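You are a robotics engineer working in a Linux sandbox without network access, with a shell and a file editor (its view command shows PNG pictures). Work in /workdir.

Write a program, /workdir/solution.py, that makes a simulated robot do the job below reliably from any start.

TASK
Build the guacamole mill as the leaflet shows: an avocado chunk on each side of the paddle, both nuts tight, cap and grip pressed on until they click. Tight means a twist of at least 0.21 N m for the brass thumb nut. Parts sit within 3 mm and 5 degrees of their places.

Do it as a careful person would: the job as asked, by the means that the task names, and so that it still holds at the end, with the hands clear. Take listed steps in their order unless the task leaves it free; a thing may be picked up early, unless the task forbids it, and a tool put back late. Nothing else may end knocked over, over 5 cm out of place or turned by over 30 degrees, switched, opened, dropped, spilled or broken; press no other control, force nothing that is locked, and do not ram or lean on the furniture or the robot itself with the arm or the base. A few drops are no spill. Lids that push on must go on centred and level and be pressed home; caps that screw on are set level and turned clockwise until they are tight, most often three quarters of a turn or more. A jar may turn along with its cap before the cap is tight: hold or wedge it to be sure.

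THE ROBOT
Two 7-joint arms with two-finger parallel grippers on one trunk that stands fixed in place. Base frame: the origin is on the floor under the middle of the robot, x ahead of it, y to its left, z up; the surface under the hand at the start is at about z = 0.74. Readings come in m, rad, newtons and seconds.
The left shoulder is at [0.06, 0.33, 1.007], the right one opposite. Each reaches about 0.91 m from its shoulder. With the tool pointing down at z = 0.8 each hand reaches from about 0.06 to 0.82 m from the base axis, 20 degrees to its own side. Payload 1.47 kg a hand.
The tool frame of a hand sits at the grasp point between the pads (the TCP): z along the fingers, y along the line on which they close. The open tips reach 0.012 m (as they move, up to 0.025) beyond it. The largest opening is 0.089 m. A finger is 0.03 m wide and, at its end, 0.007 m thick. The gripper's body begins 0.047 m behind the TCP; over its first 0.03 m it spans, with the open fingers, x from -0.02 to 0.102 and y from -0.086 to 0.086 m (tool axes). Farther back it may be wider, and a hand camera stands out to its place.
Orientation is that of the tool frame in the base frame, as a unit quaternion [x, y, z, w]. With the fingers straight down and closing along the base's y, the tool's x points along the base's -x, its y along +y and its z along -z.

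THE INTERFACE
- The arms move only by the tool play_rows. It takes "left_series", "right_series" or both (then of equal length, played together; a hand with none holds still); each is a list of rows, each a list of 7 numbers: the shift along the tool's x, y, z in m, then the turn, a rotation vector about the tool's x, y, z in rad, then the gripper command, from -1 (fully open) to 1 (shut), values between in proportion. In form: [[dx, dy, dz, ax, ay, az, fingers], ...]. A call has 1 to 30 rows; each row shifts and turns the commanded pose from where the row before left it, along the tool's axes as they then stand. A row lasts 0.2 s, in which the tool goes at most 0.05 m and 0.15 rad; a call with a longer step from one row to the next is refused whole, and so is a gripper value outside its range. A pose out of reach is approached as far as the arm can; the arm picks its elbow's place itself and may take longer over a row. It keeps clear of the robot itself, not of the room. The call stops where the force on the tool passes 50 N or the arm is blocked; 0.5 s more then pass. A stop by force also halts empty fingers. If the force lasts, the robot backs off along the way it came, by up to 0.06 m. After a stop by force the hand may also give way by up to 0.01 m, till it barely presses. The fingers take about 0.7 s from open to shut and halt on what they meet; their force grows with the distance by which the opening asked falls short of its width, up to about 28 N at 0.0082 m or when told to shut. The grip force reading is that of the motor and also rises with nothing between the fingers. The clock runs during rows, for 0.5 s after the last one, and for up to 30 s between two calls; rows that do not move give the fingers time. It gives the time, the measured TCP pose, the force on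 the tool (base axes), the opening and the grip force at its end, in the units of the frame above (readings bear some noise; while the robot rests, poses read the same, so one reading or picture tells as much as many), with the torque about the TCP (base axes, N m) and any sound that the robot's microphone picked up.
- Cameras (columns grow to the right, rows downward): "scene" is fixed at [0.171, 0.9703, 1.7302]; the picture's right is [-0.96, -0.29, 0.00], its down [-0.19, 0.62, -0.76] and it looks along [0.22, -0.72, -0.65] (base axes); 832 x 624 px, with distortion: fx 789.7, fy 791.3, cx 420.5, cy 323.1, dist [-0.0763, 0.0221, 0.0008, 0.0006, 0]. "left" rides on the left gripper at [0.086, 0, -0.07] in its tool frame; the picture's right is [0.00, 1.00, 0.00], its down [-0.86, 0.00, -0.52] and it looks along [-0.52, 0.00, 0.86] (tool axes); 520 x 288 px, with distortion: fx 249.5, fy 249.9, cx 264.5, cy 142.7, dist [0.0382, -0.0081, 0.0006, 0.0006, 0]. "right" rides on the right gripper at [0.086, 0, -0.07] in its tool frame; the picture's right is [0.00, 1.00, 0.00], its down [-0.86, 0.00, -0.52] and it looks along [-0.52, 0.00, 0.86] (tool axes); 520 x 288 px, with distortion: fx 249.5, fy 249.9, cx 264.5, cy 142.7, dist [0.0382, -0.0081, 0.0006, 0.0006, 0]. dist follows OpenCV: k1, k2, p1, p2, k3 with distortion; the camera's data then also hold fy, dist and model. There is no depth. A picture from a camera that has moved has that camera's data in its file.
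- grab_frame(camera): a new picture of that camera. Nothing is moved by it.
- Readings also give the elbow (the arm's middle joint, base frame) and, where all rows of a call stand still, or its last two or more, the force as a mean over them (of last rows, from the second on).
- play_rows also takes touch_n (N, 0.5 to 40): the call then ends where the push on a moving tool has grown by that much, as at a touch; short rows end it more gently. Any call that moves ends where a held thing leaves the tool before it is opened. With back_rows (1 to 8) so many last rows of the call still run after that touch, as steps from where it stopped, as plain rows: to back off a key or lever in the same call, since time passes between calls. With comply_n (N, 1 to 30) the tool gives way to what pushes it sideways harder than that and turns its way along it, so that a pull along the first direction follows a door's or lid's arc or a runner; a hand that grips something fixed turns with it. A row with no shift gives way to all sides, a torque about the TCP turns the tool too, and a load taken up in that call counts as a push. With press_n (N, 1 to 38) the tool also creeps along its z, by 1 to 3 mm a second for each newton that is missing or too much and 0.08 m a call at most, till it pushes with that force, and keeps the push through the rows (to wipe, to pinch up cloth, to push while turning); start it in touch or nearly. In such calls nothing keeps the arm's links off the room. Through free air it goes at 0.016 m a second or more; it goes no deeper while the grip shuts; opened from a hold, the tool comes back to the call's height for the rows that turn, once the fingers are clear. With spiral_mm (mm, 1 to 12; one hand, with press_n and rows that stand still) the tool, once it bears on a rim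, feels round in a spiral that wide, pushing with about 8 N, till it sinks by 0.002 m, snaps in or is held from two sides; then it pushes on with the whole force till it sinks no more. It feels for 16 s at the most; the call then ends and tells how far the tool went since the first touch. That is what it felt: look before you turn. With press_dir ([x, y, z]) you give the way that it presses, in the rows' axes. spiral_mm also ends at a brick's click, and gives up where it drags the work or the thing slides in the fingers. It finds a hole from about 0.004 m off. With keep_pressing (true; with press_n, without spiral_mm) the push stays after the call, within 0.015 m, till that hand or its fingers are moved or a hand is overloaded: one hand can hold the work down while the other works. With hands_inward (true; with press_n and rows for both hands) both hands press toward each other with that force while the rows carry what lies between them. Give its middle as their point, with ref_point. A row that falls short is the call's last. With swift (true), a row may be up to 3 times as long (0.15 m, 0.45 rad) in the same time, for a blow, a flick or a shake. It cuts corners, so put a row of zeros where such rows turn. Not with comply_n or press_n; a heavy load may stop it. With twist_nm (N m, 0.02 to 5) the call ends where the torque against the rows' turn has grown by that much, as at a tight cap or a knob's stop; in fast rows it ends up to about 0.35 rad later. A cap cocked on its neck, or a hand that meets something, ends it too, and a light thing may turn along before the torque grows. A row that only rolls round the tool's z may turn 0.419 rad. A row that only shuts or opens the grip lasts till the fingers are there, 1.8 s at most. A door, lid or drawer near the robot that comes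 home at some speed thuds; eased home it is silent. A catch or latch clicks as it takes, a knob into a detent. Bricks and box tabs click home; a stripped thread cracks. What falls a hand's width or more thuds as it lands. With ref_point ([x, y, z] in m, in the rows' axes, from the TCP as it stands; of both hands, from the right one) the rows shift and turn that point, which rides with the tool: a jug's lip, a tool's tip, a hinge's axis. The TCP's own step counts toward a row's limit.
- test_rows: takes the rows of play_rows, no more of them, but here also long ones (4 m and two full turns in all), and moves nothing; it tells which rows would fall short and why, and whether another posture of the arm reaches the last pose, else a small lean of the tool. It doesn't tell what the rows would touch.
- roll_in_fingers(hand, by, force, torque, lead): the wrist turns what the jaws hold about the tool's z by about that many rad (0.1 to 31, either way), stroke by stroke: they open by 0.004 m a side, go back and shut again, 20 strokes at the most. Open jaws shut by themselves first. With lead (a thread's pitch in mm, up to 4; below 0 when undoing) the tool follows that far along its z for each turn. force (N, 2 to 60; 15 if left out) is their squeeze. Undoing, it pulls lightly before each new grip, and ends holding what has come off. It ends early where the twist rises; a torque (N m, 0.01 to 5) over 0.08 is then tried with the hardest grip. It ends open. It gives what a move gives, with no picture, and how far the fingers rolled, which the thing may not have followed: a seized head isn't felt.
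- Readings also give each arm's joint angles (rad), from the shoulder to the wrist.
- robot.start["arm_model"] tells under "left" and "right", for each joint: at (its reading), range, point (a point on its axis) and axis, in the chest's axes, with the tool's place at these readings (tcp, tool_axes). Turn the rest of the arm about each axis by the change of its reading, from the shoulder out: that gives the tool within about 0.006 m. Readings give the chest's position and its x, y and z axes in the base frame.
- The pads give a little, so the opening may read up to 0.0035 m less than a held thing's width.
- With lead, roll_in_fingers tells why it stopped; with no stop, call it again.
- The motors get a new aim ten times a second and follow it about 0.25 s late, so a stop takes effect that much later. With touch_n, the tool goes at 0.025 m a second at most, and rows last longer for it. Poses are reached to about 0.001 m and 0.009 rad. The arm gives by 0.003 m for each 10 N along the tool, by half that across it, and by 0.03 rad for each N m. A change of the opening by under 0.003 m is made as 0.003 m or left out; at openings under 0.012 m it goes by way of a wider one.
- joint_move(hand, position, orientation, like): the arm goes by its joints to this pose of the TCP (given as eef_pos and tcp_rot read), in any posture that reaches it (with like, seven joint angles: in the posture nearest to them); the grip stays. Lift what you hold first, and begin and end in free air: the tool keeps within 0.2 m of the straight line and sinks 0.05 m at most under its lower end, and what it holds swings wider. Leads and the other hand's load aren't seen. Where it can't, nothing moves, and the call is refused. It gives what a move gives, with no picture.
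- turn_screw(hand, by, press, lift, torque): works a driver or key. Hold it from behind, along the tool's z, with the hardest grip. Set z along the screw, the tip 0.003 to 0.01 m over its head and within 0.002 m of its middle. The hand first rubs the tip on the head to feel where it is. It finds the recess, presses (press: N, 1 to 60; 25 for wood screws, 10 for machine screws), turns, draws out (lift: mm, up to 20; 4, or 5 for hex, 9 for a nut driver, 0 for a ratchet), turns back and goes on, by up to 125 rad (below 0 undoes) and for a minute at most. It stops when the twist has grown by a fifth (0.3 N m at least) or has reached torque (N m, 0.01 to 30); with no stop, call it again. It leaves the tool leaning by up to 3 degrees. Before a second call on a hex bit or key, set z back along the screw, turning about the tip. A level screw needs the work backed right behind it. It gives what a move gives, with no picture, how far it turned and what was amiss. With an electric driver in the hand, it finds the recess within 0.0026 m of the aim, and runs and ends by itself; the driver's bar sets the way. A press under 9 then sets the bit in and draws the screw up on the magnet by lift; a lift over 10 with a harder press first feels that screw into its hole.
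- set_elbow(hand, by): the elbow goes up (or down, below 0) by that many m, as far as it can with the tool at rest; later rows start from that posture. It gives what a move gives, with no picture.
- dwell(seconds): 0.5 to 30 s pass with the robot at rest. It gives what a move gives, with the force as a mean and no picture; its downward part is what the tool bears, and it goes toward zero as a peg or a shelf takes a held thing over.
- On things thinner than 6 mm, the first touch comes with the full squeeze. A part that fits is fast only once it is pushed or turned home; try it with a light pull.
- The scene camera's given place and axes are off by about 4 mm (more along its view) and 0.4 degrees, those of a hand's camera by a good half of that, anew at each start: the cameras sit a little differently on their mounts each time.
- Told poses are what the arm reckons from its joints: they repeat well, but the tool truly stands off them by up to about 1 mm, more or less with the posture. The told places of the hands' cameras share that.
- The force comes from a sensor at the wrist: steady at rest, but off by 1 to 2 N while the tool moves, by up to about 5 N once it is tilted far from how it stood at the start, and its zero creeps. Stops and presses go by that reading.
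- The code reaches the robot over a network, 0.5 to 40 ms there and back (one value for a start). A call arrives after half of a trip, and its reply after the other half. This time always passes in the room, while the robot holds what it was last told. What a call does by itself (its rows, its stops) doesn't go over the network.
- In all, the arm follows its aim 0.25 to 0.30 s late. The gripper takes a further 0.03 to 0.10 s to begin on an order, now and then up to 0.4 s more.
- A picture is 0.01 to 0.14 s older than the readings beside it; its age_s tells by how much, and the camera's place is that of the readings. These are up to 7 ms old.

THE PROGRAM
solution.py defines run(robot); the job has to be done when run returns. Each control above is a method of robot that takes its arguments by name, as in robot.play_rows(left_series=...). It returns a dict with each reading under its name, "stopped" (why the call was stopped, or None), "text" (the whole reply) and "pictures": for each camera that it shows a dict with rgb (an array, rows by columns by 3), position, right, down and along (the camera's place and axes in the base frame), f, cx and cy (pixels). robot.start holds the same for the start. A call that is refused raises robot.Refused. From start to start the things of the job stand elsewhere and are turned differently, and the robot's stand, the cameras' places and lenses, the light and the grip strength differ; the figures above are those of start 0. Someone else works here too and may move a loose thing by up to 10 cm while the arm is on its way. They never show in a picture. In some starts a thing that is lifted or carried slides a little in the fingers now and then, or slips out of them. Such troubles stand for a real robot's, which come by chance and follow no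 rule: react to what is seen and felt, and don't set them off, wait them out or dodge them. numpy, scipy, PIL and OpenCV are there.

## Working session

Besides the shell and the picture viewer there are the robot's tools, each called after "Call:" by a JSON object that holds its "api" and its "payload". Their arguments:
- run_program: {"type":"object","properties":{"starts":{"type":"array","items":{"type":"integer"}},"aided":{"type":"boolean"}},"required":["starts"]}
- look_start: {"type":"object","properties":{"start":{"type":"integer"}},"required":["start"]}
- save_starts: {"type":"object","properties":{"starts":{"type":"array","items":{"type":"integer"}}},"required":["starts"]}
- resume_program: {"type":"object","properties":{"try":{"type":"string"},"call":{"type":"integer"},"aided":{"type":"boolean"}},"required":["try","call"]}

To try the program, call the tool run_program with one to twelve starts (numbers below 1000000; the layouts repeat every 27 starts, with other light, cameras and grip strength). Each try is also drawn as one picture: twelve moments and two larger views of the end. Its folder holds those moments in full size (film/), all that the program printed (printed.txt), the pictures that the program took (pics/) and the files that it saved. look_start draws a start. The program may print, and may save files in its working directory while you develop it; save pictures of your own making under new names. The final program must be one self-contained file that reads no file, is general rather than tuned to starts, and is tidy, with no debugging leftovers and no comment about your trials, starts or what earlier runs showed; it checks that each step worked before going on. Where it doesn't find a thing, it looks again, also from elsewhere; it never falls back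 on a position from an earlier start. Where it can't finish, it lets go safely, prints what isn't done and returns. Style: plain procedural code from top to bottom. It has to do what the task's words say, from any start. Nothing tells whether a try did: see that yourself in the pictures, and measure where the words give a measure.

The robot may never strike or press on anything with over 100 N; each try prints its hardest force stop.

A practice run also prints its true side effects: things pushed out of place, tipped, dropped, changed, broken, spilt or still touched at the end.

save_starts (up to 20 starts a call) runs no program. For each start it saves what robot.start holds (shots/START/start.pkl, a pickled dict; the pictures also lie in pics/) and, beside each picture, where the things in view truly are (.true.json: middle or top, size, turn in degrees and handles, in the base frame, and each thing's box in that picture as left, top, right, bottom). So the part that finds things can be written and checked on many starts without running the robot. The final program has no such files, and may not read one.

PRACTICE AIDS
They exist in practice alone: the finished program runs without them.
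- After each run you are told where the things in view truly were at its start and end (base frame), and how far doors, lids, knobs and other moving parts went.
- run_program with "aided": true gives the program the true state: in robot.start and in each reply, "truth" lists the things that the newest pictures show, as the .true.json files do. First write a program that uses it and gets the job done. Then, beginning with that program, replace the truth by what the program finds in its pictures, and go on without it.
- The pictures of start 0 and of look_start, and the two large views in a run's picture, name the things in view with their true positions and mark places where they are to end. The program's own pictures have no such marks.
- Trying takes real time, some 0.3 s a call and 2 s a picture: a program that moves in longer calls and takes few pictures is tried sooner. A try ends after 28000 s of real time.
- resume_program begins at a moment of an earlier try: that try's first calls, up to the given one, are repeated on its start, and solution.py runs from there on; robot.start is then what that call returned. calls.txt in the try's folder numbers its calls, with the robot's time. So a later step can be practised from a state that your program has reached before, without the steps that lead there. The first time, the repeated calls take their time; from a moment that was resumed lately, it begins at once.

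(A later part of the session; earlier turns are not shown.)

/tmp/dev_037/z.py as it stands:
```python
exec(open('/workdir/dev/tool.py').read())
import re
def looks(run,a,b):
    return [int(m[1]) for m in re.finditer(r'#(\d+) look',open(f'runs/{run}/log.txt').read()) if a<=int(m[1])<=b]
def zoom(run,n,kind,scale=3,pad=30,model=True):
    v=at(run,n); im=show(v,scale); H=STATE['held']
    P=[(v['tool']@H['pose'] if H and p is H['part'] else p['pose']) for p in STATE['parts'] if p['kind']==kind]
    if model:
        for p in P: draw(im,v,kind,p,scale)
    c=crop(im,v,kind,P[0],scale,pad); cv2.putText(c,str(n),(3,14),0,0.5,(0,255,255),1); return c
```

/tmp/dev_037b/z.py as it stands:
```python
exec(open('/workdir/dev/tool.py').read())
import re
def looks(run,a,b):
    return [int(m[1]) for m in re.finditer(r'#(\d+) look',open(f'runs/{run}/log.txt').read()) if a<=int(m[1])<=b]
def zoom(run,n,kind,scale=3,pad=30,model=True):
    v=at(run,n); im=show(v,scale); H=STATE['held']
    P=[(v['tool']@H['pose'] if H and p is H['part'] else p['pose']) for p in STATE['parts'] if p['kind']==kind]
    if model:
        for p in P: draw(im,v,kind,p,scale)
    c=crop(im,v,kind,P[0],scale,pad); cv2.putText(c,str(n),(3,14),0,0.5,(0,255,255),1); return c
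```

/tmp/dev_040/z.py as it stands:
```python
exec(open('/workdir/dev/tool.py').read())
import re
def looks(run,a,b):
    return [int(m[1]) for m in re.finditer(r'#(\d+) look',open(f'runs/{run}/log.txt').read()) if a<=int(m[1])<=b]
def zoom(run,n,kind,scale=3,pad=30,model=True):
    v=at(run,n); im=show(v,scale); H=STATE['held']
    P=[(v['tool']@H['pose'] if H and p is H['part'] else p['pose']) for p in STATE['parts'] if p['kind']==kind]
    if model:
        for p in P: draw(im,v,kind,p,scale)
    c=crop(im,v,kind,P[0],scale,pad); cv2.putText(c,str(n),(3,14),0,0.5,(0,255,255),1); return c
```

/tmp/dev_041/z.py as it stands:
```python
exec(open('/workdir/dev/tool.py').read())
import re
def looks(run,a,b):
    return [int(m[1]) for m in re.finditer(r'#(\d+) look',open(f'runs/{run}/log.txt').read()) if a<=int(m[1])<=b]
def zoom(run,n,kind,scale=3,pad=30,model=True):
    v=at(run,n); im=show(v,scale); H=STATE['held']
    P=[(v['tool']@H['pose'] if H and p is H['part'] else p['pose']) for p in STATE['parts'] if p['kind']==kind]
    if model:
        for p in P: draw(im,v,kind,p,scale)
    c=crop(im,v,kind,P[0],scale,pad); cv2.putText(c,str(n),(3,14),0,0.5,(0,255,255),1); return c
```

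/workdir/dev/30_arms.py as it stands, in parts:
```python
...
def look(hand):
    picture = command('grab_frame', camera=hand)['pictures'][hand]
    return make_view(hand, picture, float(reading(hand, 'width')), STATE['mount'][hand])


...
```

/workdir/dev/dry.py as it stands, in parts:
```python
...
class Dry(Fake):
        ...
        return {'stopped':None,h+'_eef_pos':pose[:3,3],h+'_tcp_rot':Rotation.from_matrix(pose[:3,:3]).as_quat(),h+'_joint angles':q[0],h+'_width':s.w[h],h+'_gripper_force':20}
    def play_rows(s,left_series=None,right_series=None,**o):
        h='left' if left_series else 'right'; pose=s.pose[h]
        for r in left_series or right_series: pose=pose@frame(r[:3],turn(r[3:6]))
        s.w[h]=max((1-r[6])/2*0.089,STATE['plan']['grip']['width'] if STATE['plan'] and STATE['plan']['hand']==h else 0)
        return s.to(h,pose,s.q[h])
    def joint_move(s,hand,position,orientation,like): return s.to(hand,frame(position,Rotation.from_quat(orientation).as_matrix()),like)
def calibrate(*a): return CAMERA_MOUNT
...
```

View /workdir/m.png

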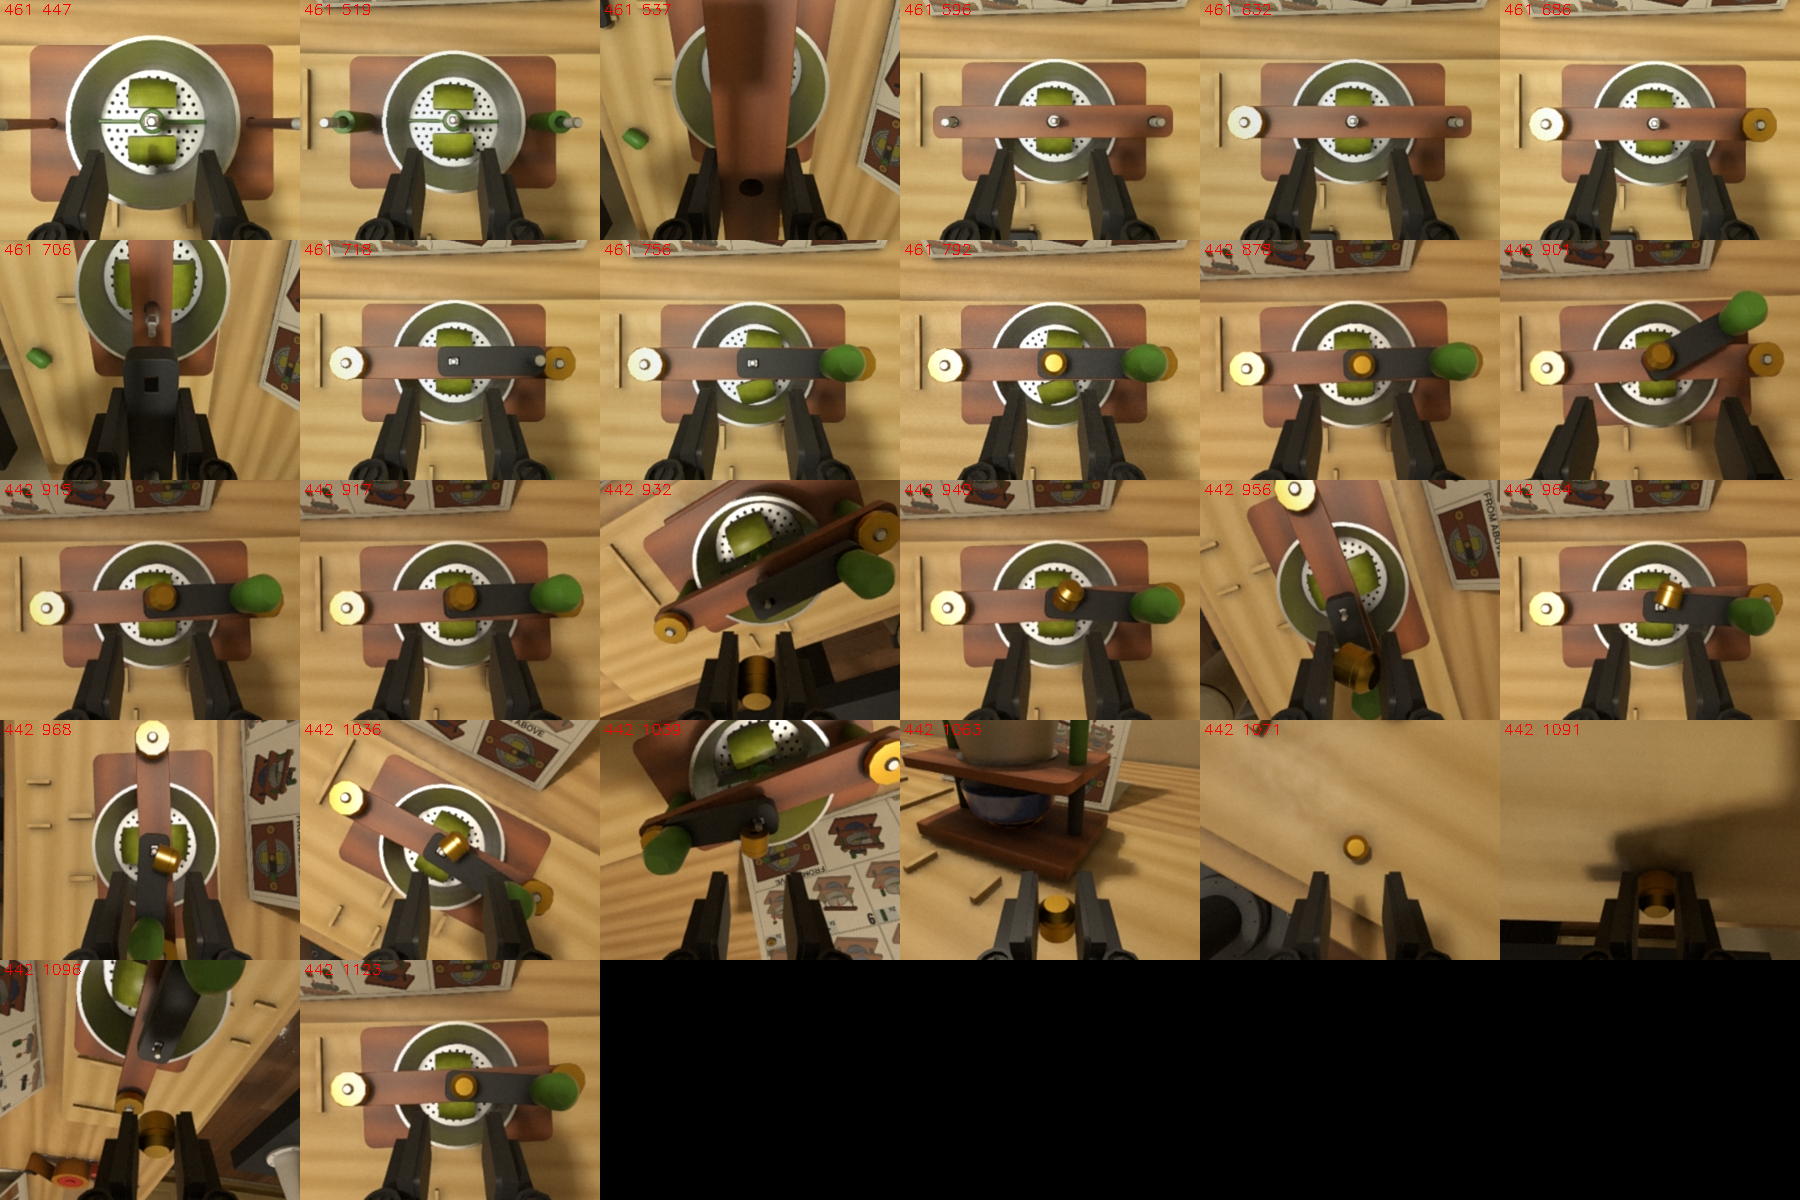

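```bash
cd /workdir && export OMP_NUM_THREADS=1 && awk '$1>=800 && $1<=905' runs/042_start442/calls.txt | sed 's/ s / /; s/play_rows/p/; s/joint_move/J/; s/grab_frame/LOOK/' | tr '\n' ';'; echo; echo; tail -34 runs/042_start442/calls.txt | sed 's/ s / /; s/play_rows/p/; s/joint_move/J/; s/grab_frame/LOOK/' | tr '\n' ';'; echo; cat runs/042_start442/printed.txt; cat /tmp/q4.txt
```

```text
800 1745.8 p;801 1749.9 J;802 1752.7 p;803 1752.8 LOOK;804 1755.0 p;805 1756.0 p;806 1757.0 p;807 1758.0 p;808 1760.3 p;809 1761.3 p;810 1762.7 p;811 1763.7 p;812 1765.4 p;813 1767.8 J;814 1769.0 p;815 1769.0 LOOK;816 1771.7 p;817 1774.9 J;818 1779.7 p;819 1780.8 p;820 1782.0 p;821 1782.8 p;822 1785.2 p;823 1786.5 p;824 1787.3 p;825 1788.7 p;826 1789.5 p;827 1790.8 p;828 1791.6 p;829 1792.9 p;830 1793.7 p;831 1795.3 p;832 1796.5 p;833 1797.7 p;834 1800.5 p;835 1802.4 p;836 1805.5 J;837 1805.5 LOOK;838 1807.7 p;839 1811.4 J;840 1812.4 p;841 1813.4 p;842 1815.4 p;843 1817.3 p;844 1818.3 p;845 1822.7 p;846 1823.7 p;847 1825.3 p;848 1826.3 p;849 1827.5 p;850 1830.5 J;851 1830.6 LOOK;852 1831.8 J;853 1831.8 LOOK;854 1833.1 J;855 1833.1 LOOK;856 1839.4 J;857 1840.4 p;858 1841.4 p;859 1843.3 p;860 1845.3 p;861 1846.5 p;862 1847.7 p;863 1848.9 p;864 1850.1 p;865 1851.1 p;866 1855.1 p;867 1858.5 p;868 1858.5 LOOK;869 1859.6 J;870 1861.2 p;871 1863.8 p;872 1864.8 p;873 1866.2 p;874 1867.3 p;875 1869.4 J;876 1869.4 LOOK;877 1875.0 p;878 1877.7 J;879 1878.6 p;880 1879.6 p;881 1880.6 p;882 1882.6 p;883 1884.6 p;884 1885.8 p;885 1887.0 p;886 1888.2 p;887 1889.4 p;888 1890.4 p;889 1894.3 p;890 1897.9 p;891 1898.0 LOOK;892 1899.6 p;893 1902.2 p;894 1903.4 p;895 1905.0 p;896 1906.2 p;897 1907.4 p;898 1910.1 J;899 1910.2 LOOK;900 1911.6 p;901 1914.8 J;902 1915.8 p;903 1915.8 LOOK;904 1917.1 p;905 1918.5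 J;

1022 2242.2 p;1023 2243.6 p;1024 2246.4 p;1025 2248.8 J;1026 2248.8 LOOK;1027 2251.7 p;1028 2252.7 p;1029 2253.7 p;1030 2254.8 p;1031 2256.5 p;1032 2258.0 p;1033 2259.6 p;1034 2261.4 p;1035 2263.2 p;1036 2265.0 p;1037 2266.8 p;1038 2268.6 p;1039 2270.3 p;1040 2272.1 p;1041 2273.9 p;1042 2275.9 p;1043 2277.7 p;1044 2279.5 p;1045 2281.5 p;1046 2283.7 p;1047 2284.8 p;1048 2286.3 p;1049 2287.8 p;1050 2288.8 p;1051 2290.0 p;1052 2291.8 J;1053 2291.8 LOOK;1054 2294.1 J;1055 2295.2 J;
Setback: the grip does not click.
Setback: the cap does not click.
Setback: the cap does not click.
Setback: the right hand was short of its goal.
The mill is built.
0 [ 0.61  -0.151]  | right hd  -10 up 1 | right hd   -8 up 1 | right hd   -2 up 1
1 [ 0.561 -0.041]  | right hd   -1 up 1 | right hd    1 up 1 | right hd   -3 up 1
2 [ 0.518 -0.   ]  | right hd   -0 up 1 | right hd    2 up 1 | right hd   -2 up 1
3 [ 0.562 -0.049]  | right hd    0 up 1 | right hd    2 up 1 | right hd   -2 up 1
4 [0.465 0.   ]  | right hd    0 up 1 | right hd    2 up 1 | right hd   -2 up 1
5 [ 0.465 -0.048]  | right hd    0 up 1 | right hd    2 up 1 | right hd   -2 up 1
6 [ 0.459 -0.153]  | right hd  -11 up 1 | NONE | right hd  -13 up 1
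7 [ 0.614 -0.049]  | right hd    0 up 1 | right hd    2 up 1 | right hd   -2 up 1
8 [ 0.566 -0.047]  | right hd   -0 up 1 | right hd    2 up 1 | right hd   -2 up 1
9 [ 0.563 -0.063]  | right hd    0 up 1 | right hd    2 up 1 | right hd   -2 up 1
10 [ 0.613 -0.1  ]  | right hd    1 up 1 | right hd    3 up 1 | right hd   -1 up 1
```

View /workdir/runs/042_start442/film.png

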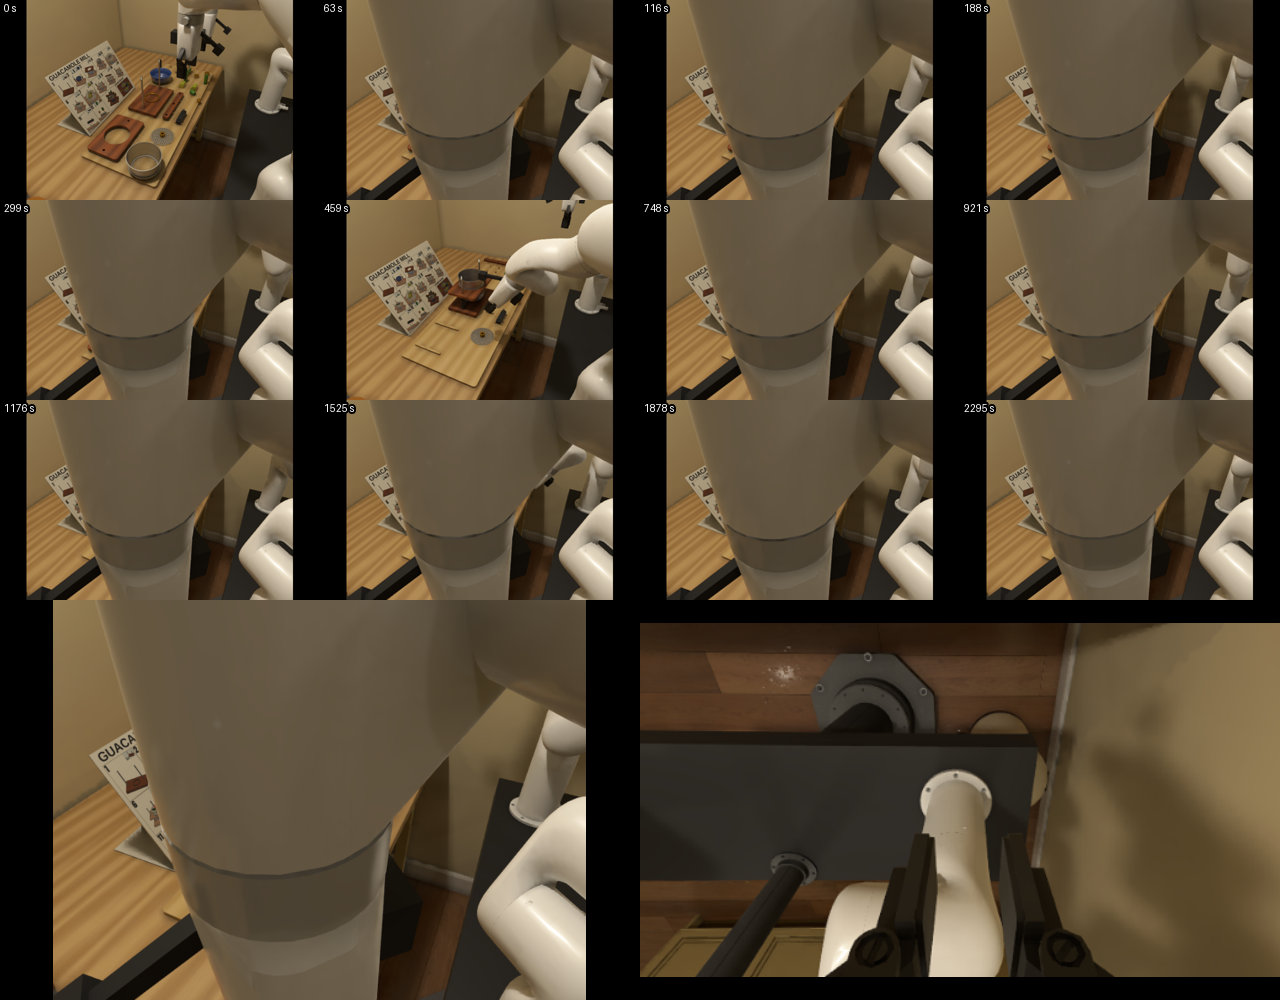

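```bash
cd /workdir; cmp solution.py /tmp/solution_041.py && echo same; python3 -m py_compile solution.py && echo compiles; wc -l solution.py; grep -n "open(\|pickle\|imwrite\|\.save(\|truth" solution.py | head; cat /tmp/q4.txt | tail -40
```

```text
same
compiles
2349 solution.py
0 [ 0.61  -0.151]  | right hd  -10 up 1 | right hd   -8 up 1 | right hd   -2 up 1
1 [ 0.561 -0.041]  | right hd   -1 up 1 | right hd    1 up 1 | right hd   -3 up 1
2 [ 0.518 -0.   ]  | right hd   -0 up 1 | right hd    2 up 1 | right hd   -2 up 1
3 [ 0.562 -0.049]  | right hd    0 up 1 | right hd    2 up 1 | right hd   -2 up 1
4 [0.465 0.   ]  | right hd    0 up 1 | right hd    2 up 1 | right hd   -2 up 1
5 [ 0.465 -0.048]  | right hd    0 up 1 | right hd    2 up 1 | right hd   -2 up 1
6 [ 0.459 -0.153]  | right hd  -11 up 1 | NONE | right hd  -13 up 1
7 [ 0.614 -0.049]  | right hd    0 up 1 | right hd    2 up 1 | right hd   -2 up 1
8 [ 0.566 -0.047]  | right hd   -0 up 1 | right hd    2 up 1 | right hd   -2 up 1
9 [ 0.563 -0.063]  | right hd    0 up 1 | right hd    2 up 1 | right hd   -2 up 1
10 [ 0.613 -0.1  ]  | right hd    1 up 1 | right hd    3 up 1 | right hd   -1 up 1
11 [ 0.506 -0.059]  | right hd   -0 up 1 | right hd    2 up 1 | right hd   -2 up 1
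12 [ 0.568 -0.095]  | right hd    0 up 1 | right hd    2 up 1 | right hd   -2 up 1
13 [0.515 0.001]  | right hd   -0 up 1 | right hd    2 up 1 | right hd   -2 up 1
14 [ 0.513 -0.099]  | right hd    0 up 1 | right hd    2 up 1 | right hd   -2 up 1
15 [0.466 0.051]  | right hd   -0 up 1 | right hd    2 up 1 | right hd   -2 up 1
16 [ 0.563 -0.049]  | right hd    0 up 1 | right hd    2 up 1 | right hd   -2 up 1
```

```bash
cd /workdir; grep -n "^def " dev/70_steps.py; grep -n "def plan_squeeze" -A140 dev/70_steps.py
```

```text
5:def sharpest_rest(kind, spot, views):
13:def seen_at(kind, spot, views):
24:def lies_otherwise(part, other):
30:def rather_askew(kind, spot, views, part):
44:def brightness(view, pose, points):
48:def hole_is_misplaced(kind, pose, view):
58:def right_way_round(part, views):
72:def slanting_headings(part):
80:def close_look(part):
103:def find(kind, choice=0):
117:def hover_over(part, plan, views):
141:def held_pose():
146:def tool_for(pose):
151:def swung_far(kind, pose, view, axes, pads):
159:def check_hold(resting_still=False):
192:def close_softly(hand, width):
202:def seize(part, plan, views=()):
229:def take(part, plan, views=()):
237:def is_held():
243:def is_held_as_taken():
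248:def check_still_held():
255:def carry_to(seats):
275:def on_way_in(seat, height):
280:def height_over(seat):
284:def sink(seat, end, touch):
298:def push_on_part():
303:def peck_in(seat, play_room, lever):
330:def wiggle_down(depth):
338:def slide_down(seat, end, enough):
364:def line_up(seat, height):
372:def is_on_rod():
387:def lower_into(seat):
411:def hang_crank():
420:def let_go(seat):
435:def set_aside(part):
448:def draw_out():
458:def put_back():
477:def clicked():
481:def roll(hand, turns, pitch):
490:def screw_down(seat):
506:def press_home():
516:def straighten(seat):
526:def fasten(seat):
538:def plan_squeeze():
561:def squeeze_grip(part):
587:def uncovered(part, view):
594:def carry_along(part, pose):
604:def measure(part, view):
624:def find_mill_again(plate, view):
641:def inspect(hand, kinds, heading=0):
538:def plan_squeeze():
539-    """The hand and the level tool pose with one finger under the crank's end and the other well over the grip."""
540-    place, points = places('grip')[0], obstacles(*placed('crank'), *placed('grip'))
541-    wide, narrow = SQUEEZE_OPENINGS[[0, -1]]
542-    ways = [turn(Z * np.radians(heading)) @ place[:3, 0] for heading in (0, -10, 10, -20, 20, -30, 30, -40, 40)]
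543-    lows = [frame(apply(place, [0, aside, 0.014]) - way * (tip_reach(narrow) - 0.007), np.c_[np.cross(up, way), up, way])
544-            for way in ways for aside in (0.005, 0.008) for up in (Z, -Z)]
545-    goals = [shifted(low, Z * (wide - narrow) / 2) for low in lows]
546-    gaps = np.array([min(gap_to(points, pose @ frame(-Z * back), hand_boxes(opening))
547-                         for pose, opening in ((low, narrow), (goal, wide)) for back in (0, 0.01, 0.02))
548-                     for low, goal in zip(lows, goals)])
549-    plans = []
550-    for rank, hand in enumerate(HANDS):
551-        costs = judge(hand, [goal @ frame(-Z * 0.05) for goal in goals], [wide], obstacles(), 0.04)
552-        costs[(gaps < MM) | ~postures(hand, lows)[1]] = np.inf
553-        costs += np.arange(len(goals)) / 30 + rank
554-        plans.append((costs.min(), hand, goals[costs.argmin()]))
555-    cost, hand, goal = min(plans, key=lambda plan: plan[0])
556-    if not np.isfinite(cost):
557-        raise Setback('no hand gets round the end of the crank')
558-    return hand, goal
559-
560-
561-def squeeze_grip(part):
562-    """Presses the grip onto its pin between two fingers, since the crank would give way to a push from above."""
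563-    part['home'] = placed('crank')[0]['home'] = False
564-    hand, goal = plan_squeeze()
565-    travel(hand, goal @ frame(-Z * 0.05))
566-    set_opening(hand, SQUEEZE_OPENINGS[0])
567-    go(hand, goal @ frame(-Z * 0.027), stride=0.008)
568-    go(hand, shifted(STATE['aim'][hand], Z * (goal[2, 3] - tool_pose(hand)[2, 3])))
569-    STATE['heard'] = ''
570-    if not move(hand, STATE['aim'][hand] @ frame(Z * 0.027), stride=0.003, touch_n=2.5):
571-        peek(hand)
572-        for before, opening in zip(SQUEEZE_OPENINGS, SQUEEZE_OPENINGS[1:]):
573-            set_opening(hand, opening)
574-            lift(hand, (opening - before) / 2)
575-        set_opening(hand, 0)
576-        stand_still(hand, 3)
577-        peek(hand)
578-        set_opening(hand, SQUEEZE_OPENINGS[-1])
579-    go(hand, STATE['aim'][hand] @ frame(-Z * 0.05), stride=0.005)
580-    part['fast'] = clicked()
581-    if not part['fast']:
582-        raise Setback('the grip does not click')
583-
584-
585-# ---------------------------------------------------------------- looking at the mill
586-
587-def uncovered(part, view):
588-    """A picture with the outlines of the parts that sit over a placed part."""
589-    later = [*PLACES][['base', *PLACES].index(part['kind']):]
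590-    above = [other for kind in later if kind not in ('paddle', 'sieve') for other in placed(kind)]
591-    return {**view, 'hidden': [outline(view, corners(body_of(other)))[3] for other in above]}
592-
593-
594-def carry_along(part, pose):
595-    """Gives a placed part a new pose. The plates go with the rods, so all that is built moves with them;
596-    cap and grip move with the crank."""
597-    change = pose @ inverse(part['pose'])
598-    along = ['base', *PLACES] if part['kind'] in ('base', 'deck', 'bridge') else ['cap', 'grip'] * (part['kind'] == 'crank')
599-    for other in STATE['parts']:
600-        if other is part or other['placed'] and other['kind'] in along:
601-            other['pose'] = change @ other['pose']
602-
603-
604-def measure(part, view):
605-    """Finds where a placed part sits; returns the share of its outline that shows."""
606-    spin = 4 if KINDS[part['kind']]['turns'] < 3 else 0.01
607-    if part['kind'] == 'paddle' and placed('bridge'):
608-        pose, share = fit('shaft', part['pose'], [view], (2, 2, 0.01), (0.01, 0.01, 0.01), reaches=(5, 3, 2))
609-    else:
610-        doubt = [uncovered(part, view)], (3, 3, 0.2), (0.02, 0.02, spin)
611-        pose, share = fit(part['kind'], part['pose'], *doubt, reaches=(8, 5, 3, 2))
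612-        if share < 0.4 and part['kind'] in ('paddle', 'crank'):
613-            guesses = [nudged(part['pose'], part['pose'][:3, 3], np.eye(3), np.r_[np.zeros(5), np.radians(angle)])
614-                       for angle in range(-176, 180, 8)]
615-            turned = max((fit(part['kind'], guess, *doubt) for guess in guesses), key=lambda fitted: fitted[1])
616-            pose, share = turned if turned[1] > share + 0.2 else (pose, share)
617-    log('measure', part['kind'], round(share, 2), pose[:3, 3], pose[:3, 3] - part['pose'][:3, 3], round(np.degrees(heading_of(pose)), 1))
618-    if share > SEEN:
619-        carry_along(part, pose)
620-        part['seen by'] = view['hand']
621-    return share
622-
623-
624-def find_mill_again(plate, view):
625-    """Searches a picture for the mill's big plate round where it was. A part that was let go last may have stayed behind."""
626-    fresh = [(part, part['pose']) for kind in ('bowl', 'chunk', 'long spacer', 'short spacer')
627-             for part in placed(kind) if not part['home']]
628-    shifts, doubt, found = np.linspace(-0.105, 0.105, 7), ((20, 20, 0.2), (0.02, 0.02, 8)), [(plate['pose'], 0.45)]
629-    guesses = [nudged(plate['pose'], plate['pose'][:3, 3], np.eye(3), [x, y, 0, 0, 0, spin])
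630-               for x in shifts for y in shifts for spin in np.radians(np.linspace(-48, 48, 9))]
631-    rough = [fit(plate['kind'], guess, [view], *doubt, reaches=(16, 6)) for guess in guesses]
632-    for guess, _ in sorted(rough, key=lambda fitted: -fitted[1])[:30]:
633-        carry_along(plate, guess)
634-        found.append(fit(plate['kind'], guess, [uncovered(plate, view)], *doubt))
635-    carry_along(plate, max(found, key=lambda fitted: fitted[1])[0])
636-    log('mill again', round(max(f[1] for f in found), 2), plate['pose'][:3, 3] - found[0][0][:3, 3], round(np.degrees(heading_of(plate['pose'])), 1))
637-    for part, before in fresh:
638-        part['pose'] = max(part['pose'], before, key=lambda pose: fit(part['kind'], pose, [view], (3, 3, 1), (1, 1, 3))[1])
639-
640-
641-def inspect(hand, kinds, heading=0):
642-    """Looks at the mill from above; measures its plates, the paddle or the crank, and the placed parts of some kinds."""
643-    plate = (placed('deck') or placed('base'))[0]
644-    for count in range(3):
645-        view = view_of(apply((placed('bridge') or [plate])[0]['pose'], Z * 0.02), 0.22, heading + AHEAD, hand)
646-        plate['score'] = measure(plate, view)
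647-        if plate['score'] > 0.55:
648-            break
649-        if count == 2:
650-            raise Setback('the mill is not to be seen where it was')
651-        find_mill_again(plate, view_of(apply(plate['pose'], Z * 0.02), 0.36, count * np.pi / 2 + AHEAD, hand))
652-    kinds = {*kinds, 'bridge', 'crank' if placed('crank') else 'paddle'} - {plate['kind']}
653-    for kind in sorted(kinds, key=['base', 'bridge', *PLACES].index):
654-        for part in placed(kind):
655-            part['score'] = measure(part, view)
```

```bash
cd /workdir; sed -n 475,537p dev/70_steps.py; ls dev; cat dev/8*.py | head -330
```

```text
# ---------------------------------------------------------------- making parts fast

def clicked():
    return 'snap' in STATE['heard'] or 'click' in STATE['heard']


def roll(hand, turns, pitch):
    """Turns the nut between the fingers; returns whether the twist has risen to that of a tight nut."""
    reply = command('roll_in_fingers', hand=hand, by=float(turns * 2 * np.pi), force=20, torque=TIGHT, lead=pitch / MM)
    STATE['aim'][hand], stopped = tool_pose(hand), reply['stopped'] or ''
    if 'nothing' in stopped:
        raise Setback('the nut is not between the fingers')
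    return 'twist' in stopped


def screw_down(seat):
    """Turns the held nut down its thread till it is tight; one that binds early is backed off and started anew."""
    hand, backed_off = STATE['held']['hand'], False
    for _ in range(8):
        turns = height_over(seat) / THREAD
        tight = roll(hand, np.clip(turns + 0.3, 1.5, 4.9), THREAD if turns > 0.5 else 0.01 * THREAD)
        log('screwed', round(height_over(seat), 4))
        peek(hand)
        if tight and (height_over(seat) < 2.5 * MM or backed_off):
            return
        if tight:
            backed_off = True
            roll(hand, -1, -THREAD)
    raise Setback('the nut does not get tight')


def press_home():
    """Presses the held cap down till it clicks."""
    hand = STATE['held']['hand']
    for force in (13, 20, 30):
        if not clicked():
            stand_still(hand, 3, press_n=force, press_dir=(-tool_pose(hand)[2, :3]).tolist())
    if not clicked():
        raise Setback('the cap does not click')


def straighten(seat):
    """Turns the held crank to and fro through its play, which brings it and the paddle in line with the bridge."""
    hand, pose = STATE['held']['hand'], held_pose()
    heading = wrap(heading_of(placed('bridge')[0]['pose']), np.pi)
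    off = heading - heading_of(pose)
    go(hand, *[nudged(STATE['aim'][hand], pose[:3, 3], np.eye(3), [0, 0, 0, 0, 0, off + side * np.copysign(CRANK_PLAY, off)])
               for side in (1, -1, 0)], stride=0.001)
    seat['pose'][:3, :3] = placed('paddle')[0]['pose'][:3, :3] = turn(Z * heading)


def fasten(seat):
    """Screws down the held nut, straightens the held crank or presses on the held cap."""
    part = STATE['held']['part']
    if part['kind'] == 'nut':
        screw_down(seat)
    elif part['kind'] == 'crank':
        straighten(seat)
    elif part['kind'] == 'cap':
        press_home()
    part['fast'] = part['kind'] == 'nut' or clicked()


10_head.py
20_camera.py
30_arms.py
40_parts.py
50_seeing.py
60_routes.py
62_survey.py
64_grips.py
66_seats.py
70_steps.py
75_job.py
addbat.py
bench.py
build.sh
dbg.py
dry.py
e1.py
e2.py
e3.py
e4.py
e5.py
fingers.py
geo.py
kin.py
layouts.pkl
leaflets.txt
lg.sh
lib0.py
lib1.py
mont.py
moved.py
plantest.py
sub.py
t1.py
t2.py
t3.py
tool.py
x_drop.py
x_survey.py
z.pycat: 'dev/8*.py': No such file or directory
```

```bash
cd /workdir; cat /tmp/q4.py; grep -n "^def judge" -A45 solution.py; grep -n "^def travel" -A50 solution.py; ls -d tries/* 2>/dev/null | tail -15; ls | tail -30
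```

```text
exec(open('/workdir/dev/z.py').read())
import time
runs='033_start324 033_start325 031_start272 032_start300 031_start274 033_start329 031_start276 033_start331 032_start305 031_start279 031_start280 033_start335 033_start336 031_start283 033_start338 032_start312 033_start340 032_start314 033_start342 032_start289 033_start344 032_start291 033_start346 032_start293 032_start294 032_start295 033_start350'.split()
def finished(s,shift=(0,0),spin=0):
    run=runs[s]; get_ready(Fake(s)); L=open(f'/workdir/runs/{run}/log.txt').read()
    m=re.search(r'surveyed checkpoint (\d+)',L) or re.search(r'checkpoint (\d+)',L)
    d=pickle.load(open(f'/workdir/runs/{run}/ck{int(m[1]):03d}.pkl','rb'))
    STATE['bench'],STATE['battens'],STATE['parts']=d['bench'],d['battens'],d['parts']
    _,x,y,h=eval(open('/workdir/dev/leaflets.txt').read())[s]; placed('leaflet')[0]['pose']=STATE['bench']@frame([x,y,TABLE_TOP-BOARD_TOP],turn(Z*np.radians(h)))
    b=placed('base')[0]; b['pose']=shifted(b['pose'],[*shift,0])@frame(axes=turn(Z*np.radians(spin)))
    build_to(None); STATE['parts']=[p for p in STATE['parts'] if p['placed']]
    placed('cap')[0]['fast']=True; hang_crank(); STATE['least gap']=1.5*MM
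if __name__=='__main__':
  for s in range(27):
    o=''
    for shift,spin in (((0,0),0),((-0.002,-0.002),2),((0.002,-0.002),-2)):
        finished(s,shift,spin)
        try: h,g=plan_squeeze(); o+=' | %s hd %4.0f up %d'%(h,np.degrees(np.arctan2(g[1,2],g[0,2])),g[2,1].round())
        except Setback: o+=' | NONE'
    print(s,STATE['bench'][:2,3].round(3),o,flush=True)
969:def judge(hand, poses, openings, points, rise, least=None):
970-    """What each tool pose costs, coming down on it from above: infinite if it is out of reach or has no room.
971-
972-    Poses like one to which the arm did not find its way cost more."""
973-    least = least or STATE['least gap']
974-    poses, costs, shapes = np.array(poses), np.full(len(poses), np.inf), [hand_boxes(opening) for opening in openings]
975-    roomy = np.min([headroom(poses, boxes) for boxes in shapes], 0) > least
976-    if not roomy.any():
977-        return costs
978-    angles, good = postures(hand, poses)
979-    above, good_above = postures(hand, [shifted(pose, Z * rise) for pose in poses], angles)
980-    low_gaps, high_gaps = arm_gaps(hand, np.vstack([angles, above]), points).reshape(2, -1)
981-    good &= good_above & (np.abs(above - angles).max(1) < 0.5 + 3 * rise) & (low_gaps > 0.005) & (high_gaps > -0.008)
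982-    for index in np.flatnonzero(good & roomy):
983-        gap, height = min(0.05, to_wall(apply(poses[index], box_corners(shapes[0]))).min() / 2 - 0.007), 0.0
984-        while gap > least and height < rise + 0.004:
985-            here = gap_to(points, shifted(poses[index], Z * height), shapes[0])
986-            gap, height = min(gap, here + height / 20 * (here > least)), height + max(here, 0.004)
987-        if gap > least:
988-            wrist, stretch = np.abs(angles[index, 4:]), max(1.05 - above[index, 3], 0)
989-            costs[index] = (4 * np.exp(-gap / 0.005) + 0.3 * wrist[0] + 0.1 * wrist[2] ** 2 + 2 * (wrist[2] > 2.85)
990-                            + 3 * stretch + 3 * (stretch > 0.33))
991-    for goal in STATE['missed'][hand]:
992-        alike = np.einsum('nij,ij->n', poses[:, :3, :3], goal[:3, :3]) > 2.4
993-        costs += 7 * (alike & (np.linalg.norm(poses[:, :2, 3] - goal[:2, 3], axis=1) < 0.12))
994-    return costs
995-
996-
997-def arm_stays_clear(hand, path, points, at_a_pinch):
998-    """Whether the arm has room in some postures; at a pinch, one that is too near to something only has to come no nearer."""
999-    now, *gaps = arm_gaps(hand, np.vstack([reading(hand, 'joint angles'), path]), points)
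1000-    return min(gaps) > (min(-0.01, now - 0.002) if at_a_pinch else -0.01)
1001-
1002-
1003-def route_is_clear(hand, stations, points, margin):
1004-    """Whether the hand and its load stay clear while the joints go evenly from each posture to the next."""
1005-    path = np.vstack([np.linspace(a, b, int(np.abs(b - a).max() / (0.012 + 2 * margin)) + 2)
1006-                      for a, b in zip(stations, stations[1:])])
1007-    poses = arm_frames(hand, path)[0]
1008-    shapes = [(np.eye(4), hand_boxes(float(reading(hand, 'width'))))]
1009-    if STATE['held']:
1010-        body = KINDS[STATE['held']['part']['kind']]['body']
1011-        strips = np.array_split(body[body[:, 1].argsort()], 8)
1012-        shapes.append((STATE['held']['pose'], np.array([[strip.min(0), strip.max(0)] for strip in strips])))
1013-    return (all(headroom(poses @ place, boxes).min() > margin for place, boxes in shapes)
1014-            and all(gap_to(points, pose @ place, boxes) > margin
1073:def travel(hand, goal):
1074-    """Takes the tool to a pose: straight up, across by the joints, straight down; near the mill, from high up and slowly."""
1075-    other = other_hand(hand)
1076-    if np.linalg.norm(STATE['aim'][other][:3, 3] - PARKED[other][:3, 3]) > 0.01 and goal is not PARKED[hand]:
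1077-        travel(other, PARKED[other])
1078-    points, yard = obstacles(*[STATE['held']['part']] if STATE['held'] else []), apply(placed('base')[0]['pose'], MILL_YARD)
1079-    roomy = find_route(hand, goal, np.vstack([points, yard]), 0.04, False)
1080-    route = roomy or find_route(hand, goal, np.vstack([points, yard]), 0.014, False)
1081-    for margin, detour in ((0.02, False), (0.01, False), (0.015, True), (0.005, True), (0.0005, True)):
1082-        route = route or find_route(hand, goal, points, margin, detour)
1083-    if not route:
1084-        STATE['missed'][hand].append(goal)
1085-        raise Setback(f'no clear route for the {hand} hand')
1086-    near_mill = not route_is_clear(hand, postures(hand, [goal] * 2)[0], yard, 0.014)
1087-    if route[0][0][2, 3] > STATE['aim'][hand][2, 3]:
1088-        go(hand, route[0][0], stride=0.03)
1089-    for pose, angles in route[1:]:
1090-        (swing_to if roomy else swing_in_legs)(hand, pose, angles)
1091-    if route[-1][0][2, 3] > goal[2, 3]:
1092-        go(hand, goal, **{'stride': 0.005, 'touch_n': 8} if near_mill else {'stride': 0.03})
1093-
1094-
1095-def hands_for(spot):
1096-    """The hands that may work at a spot, the handier one first."""
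1097-    return ('left', 'right') if spot[1] > STATE['bench'][1, 3] + 0.12 else ('right', 'left')[:1 + (spot[1] > -0.2)]
1098-
1099-
1100-def view_of(spot, distance, headings=None, hand=None, vantages=STEEP):
1101-    """Takes a picture of a spot from the handiest place, with the camera toward one of some headings, the first if it can."""
1102-    points, choices = obstacles(), np.arange(12) * np.pi / 6 if headings is None else headings
1103-    for hand in [hand] if hand else hands_for(spot):
1104-        for dip, further in vantages:
1105-            axes = [pointing_down(angle, np.radians(dip - 90) + CAMERA_DIP) for angle in choices]
1106-            poses = [frame(spot - tool @ apply(CAMERA_MOUNT, Z * (distance + further)), tool) for tool in axes]
1107-            costs = judge(hand, poses, [float(reading(hand, 'width'))], points, 0.02, least=0.022)
1108-            costs += 0 if headings is None else 2 * np.abs(wrap(headings - headings[0], np.pi))
1109-            if np.isfinite(costs.min()):
1110-                travel(hand, poses[costs.argmin()])
1111-                return look(hand)
1112-    raise Setback('there is no place to look from')
1113-
1114-
1115-# ---------------------------------------------------------------- looking over the bench
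1116-
1117-# Places for the camera over the bench, in the axes of the mill's base: hand, x, y and heading.
1118-LOOKOUTS = (('right', -0.13, -0.05, 1.57), ('right', -0.02, -0.2, 1.57), ('right', -0.13, -0.3, -1.57),
1119-            ('right', 0.03, -0.36, -1.57), ('left', -0.13, 0.36, 1.57), ('left', -0.07, 0.2, -1.57))
1120-
1121-
1122-def overhead(place, heading):
1123-    """The tool's pose with its camera at a place and looking straight down."""
__pycache__
dev
dump.py
dump2.py
m.png
m1.png
m2.png
pics
runs
shots
solution.py
start0
```

```bash
cd /workdir; cat dev/75_job.py; d=$(ls -d runs/042_start442); tail -60 $d/printed.txt; tail -30 $d/calls.txt | cut -c1-200
```

```text
# ---------------------------------------------------------------- the steps

def put_in(kind, choice):
    """Brings a loose part of a kind to its place, or first makes that possible."""
    part, views = find(kind, choice)
    plan = plan_pick(part, GRIPS[kind], free_seats(kind))
    if plan is None:
        return set_aside(in_the_way(part) or part)
    log('plan', plan['hand'], round(plan['cost'], 2), plan['opening'], 'tool lean %.0f' % (180 - lean_of(plan['stand'] @ plan['grip']['pose'])))
    guide = PLACES[kind][0]
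    if placed(guide)[0].get('seen by') != plan['hand']:
        inspect(plan['hand'], [guide])
    take(part, plan, views)
    install(carry_to(free_seats(kind)))


def install(seat):
    STATE['heard'] = ''
    lower_into(seat)
    fasten(seat)
    let_go(seat)


def put_right(part):
    """Takes hold of a part in the mill again: a nut, the crank or the cap to work it there, another to set it down better."""
    kind = part['kind']
    seats = [seat for seat in free_seats(kind, part) if seat['place'] == part['place']]
    plan = plan_pick(part, GRIPS[kind], seats)
    part['mended'] = part.get('mended', 0) + 1
    if plan is None and kind in ('nut', 'cap'):
        raise Setback(f'there is no way to take hold of the {kind} again')
    if plan is None:
        print(f'The {kind} stays a little off its place.')
        part['home'] = True
    elif kind in ('nut', 'crank', 'cap'):
        seize(part, plan)
        STATE['heard'], STATE['held']['seat'] = '', seats[0]
        fasten(seats[0])
        let_go(seats[0])
    else:
        take(part, plan)
        install(carry_to(seats))


def is_astray(part):
    """Whether a part that nothing guides into its place sits too far off it."""
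    place = places(part['kind'])[part['place']]
    turned = abs(wrap(heading_of(part['pose']) - heading_of(place), np.pi)) * (KINDS[part['kind']]['turns'] < 3)
    off = np.linalg.norm(part['pose'][:2, 3] - place[:2, 3])
    log('off', part['kind'], round(off, 4), round(np.degrees(turned), 1))
    most_off, most_turned = {'bowl': (2.8, 9), 'paddle': (9, 3), 'chunk': (4, 8), 'crank': (9, 2.5)}.get(part['kind'], (15, 90))
    return off > most_off * MM or turned > np.radians(most_turned)


def lies_elsewhere(part):
    """Looks over the bench for a part that does not show in its place."""
    kind, count = part['kind'], len(loose(part['kind']))
    forget(part)
    search(kind)
    if sum(other['score'] > SURE for other in loose(kind)) > count:
        return True
    STATE['parts'] = [other for other in STATE['parts'] if other['placed'] or other['score'] > SURE] + [part]
    return False


def review(part):
    """Looks at a part that was let go in the mill, and does what it still needs."""
    kind = part['kind']
    inspect(part['hand'], [kind])
    if part['score'] < SEEN and not (part['felt'] or part.get('fast')):
        inspect(part['hand'], [kind], heading=np.pi / 2)
        if part['score'] < SEEN and lies_elsewhere(part):
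            return
    if not part.get('fast') and (kind in ('nut', 'cap') or is_astray(part) and part.get('mended', 0) < 2):
        put_right(part)
    else:
        part['home'] = True


def advance(kind, choice):
    """Does the next thing that the step for a kind of part needs."""
    waiting = [part for part in placed(kind) if not part['home']]
    if waiting:
        review(waiting[0])
    elif kind == 'grip' and placed(kind):
        squeeze_grip(placed(kind)[0])
    elif kind == 'deck' and (part := under_deck()):
        set_aside(part)
    else:
        put_in(kind, choice)


def look_for_fallen(part, spot):
    """Finds a part again that left the fingers at a spot: under that spot, or else anywhere on the bench."""
    STATE.update(held=None, plan=None)
    forget(part)
    attempt(search_round, part['kind'], np.array([*spot[:2], BOARD_TOP + 0.04]))
    if is_missing(part['kind']):
        search(part['kind'])


def recover():
    """After a setback: returns what a hand still holds, gives up what it has lost, and doubts the mill's place."""
    held, plan = STATE['held'], STATE['plan']
    if plan:
        plan['grip']['cost'] += 1
        STATE['failed'][plan['kind'], plan['hand']] += 1
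    for part in STATE['parts']:
        part.pop('seen by', None)
    if held:
        seat = held['seat']
        off = held_pose()[:3, 3] - seat['pose'][:3, 3]
        in_mill = 'place' in seat and np.linalg.norm(off[:2]) < 8 * MM and off[2] < max([0.012, *seat['catches']])
        if is_held_as_taken() if in_mill else is_held():
            put_back()
        elif in_mill:
            let_go(seat)
        else:
            look_for_fallen(held['part'], held_pose()[:3, 3])
    STATE.update(held=None, plan=None)


def undone():
    """The kinds of parts that are not yet all home, in the leaflet's order. The grip is pressed once the cap holds the crank."""
    if 'pop' in STATE['heard']:
        STATE['heard'] = ''
        for part in placed('cap'):
            part.update(fast=False, home=False)
    kinds = [kind for kind in PLACES if sum(part['home'] for part in placed(kind)) < KINDS[kind]['count']]
    return kinds + [part['kind'] for part in placed('grip') if part['home'] and not part.get('fast')]


def attempt(action, *arguments):
    """Does something; returns whether it went without a setback."""
    try:
        action(*arguments)
        return True
    except (Setback, ValueError, cv2.error) as setback:
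        print(f'Setback: {setback}.')
        log('SETBACK', setback, '' if isinstance(setback, Setback) else _tb.format_exc())
        peek('right')
        peek('left')
        return False


def run(robot):
    get_ready(robot)
    tries, setbacks = collections.Counter(), collections.Counter()
    ready = attempt(take_stock)
    while ready and undone():
        kind = undone()[0]
        tries[kind] += 1
        STATE['least gap'] = (1.5 if tries[kind] < 8 and setbacks[kind] < 2 else 0.6) * MM
        if tries[kind] > 28 or setbacks[kind] > 9:
            break
        log(checkpoint(kind))
        if STATE['held'] or not attempt(advance, kind, setbacks[kind]):
            setbacks[kind] += 1
            attempt(recover)
    if STATE['held']:
        attempt(recover)
    for hand in HANDS if ready else ():
        attempt(travel, hand, PARKED[hand])
    print(f"Not done: {', '.join(undone())}." if undone() else 'The mill is built.')
Setback: the grip does not click.
Setback: the cap does not click.
Setback: the cap does not click.
Setback: the right hand was short of its goal.
The mill is built.
1026 2248.8 s grab_frame
1027 2251.7 s play_rows
1028 2252.7 s play_rows
1029 2253.7 s play_rows
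1030 2254.8 s play_rows
1031 2256.5 s play_rows
1032 2258.0 s play_rows
1033 2259.6 s play_rows
1034 2261.4 s play_rows
1035 2263.2 s play_rows
1036 2265.0 s play_rows
1037 2266.8 s play_rows
1038 2268.6 s play_rows
1039 2270.3 s play_rows
1040 2272.1 s play_rows
1041 2273.9 s play_rows
1042 2275.9 s play_rows
1043 2277.7 s play_rows
1044 2279.5 s play_rows
1045 2281.5 s play_rows
1046 2283.7 s play_rows
1047 2284.8 s play_rows
1048 2286.3 s play_rows
1049 2287.8 s play_rows
1050 2288.8 s play_rows
1051 2290.0 s play_rows
1052 2291.8 s joint_move
1053 2291.8 s grab_frame
1054 2294.1 s joint_move
1055 2295.2 s joint_move
```

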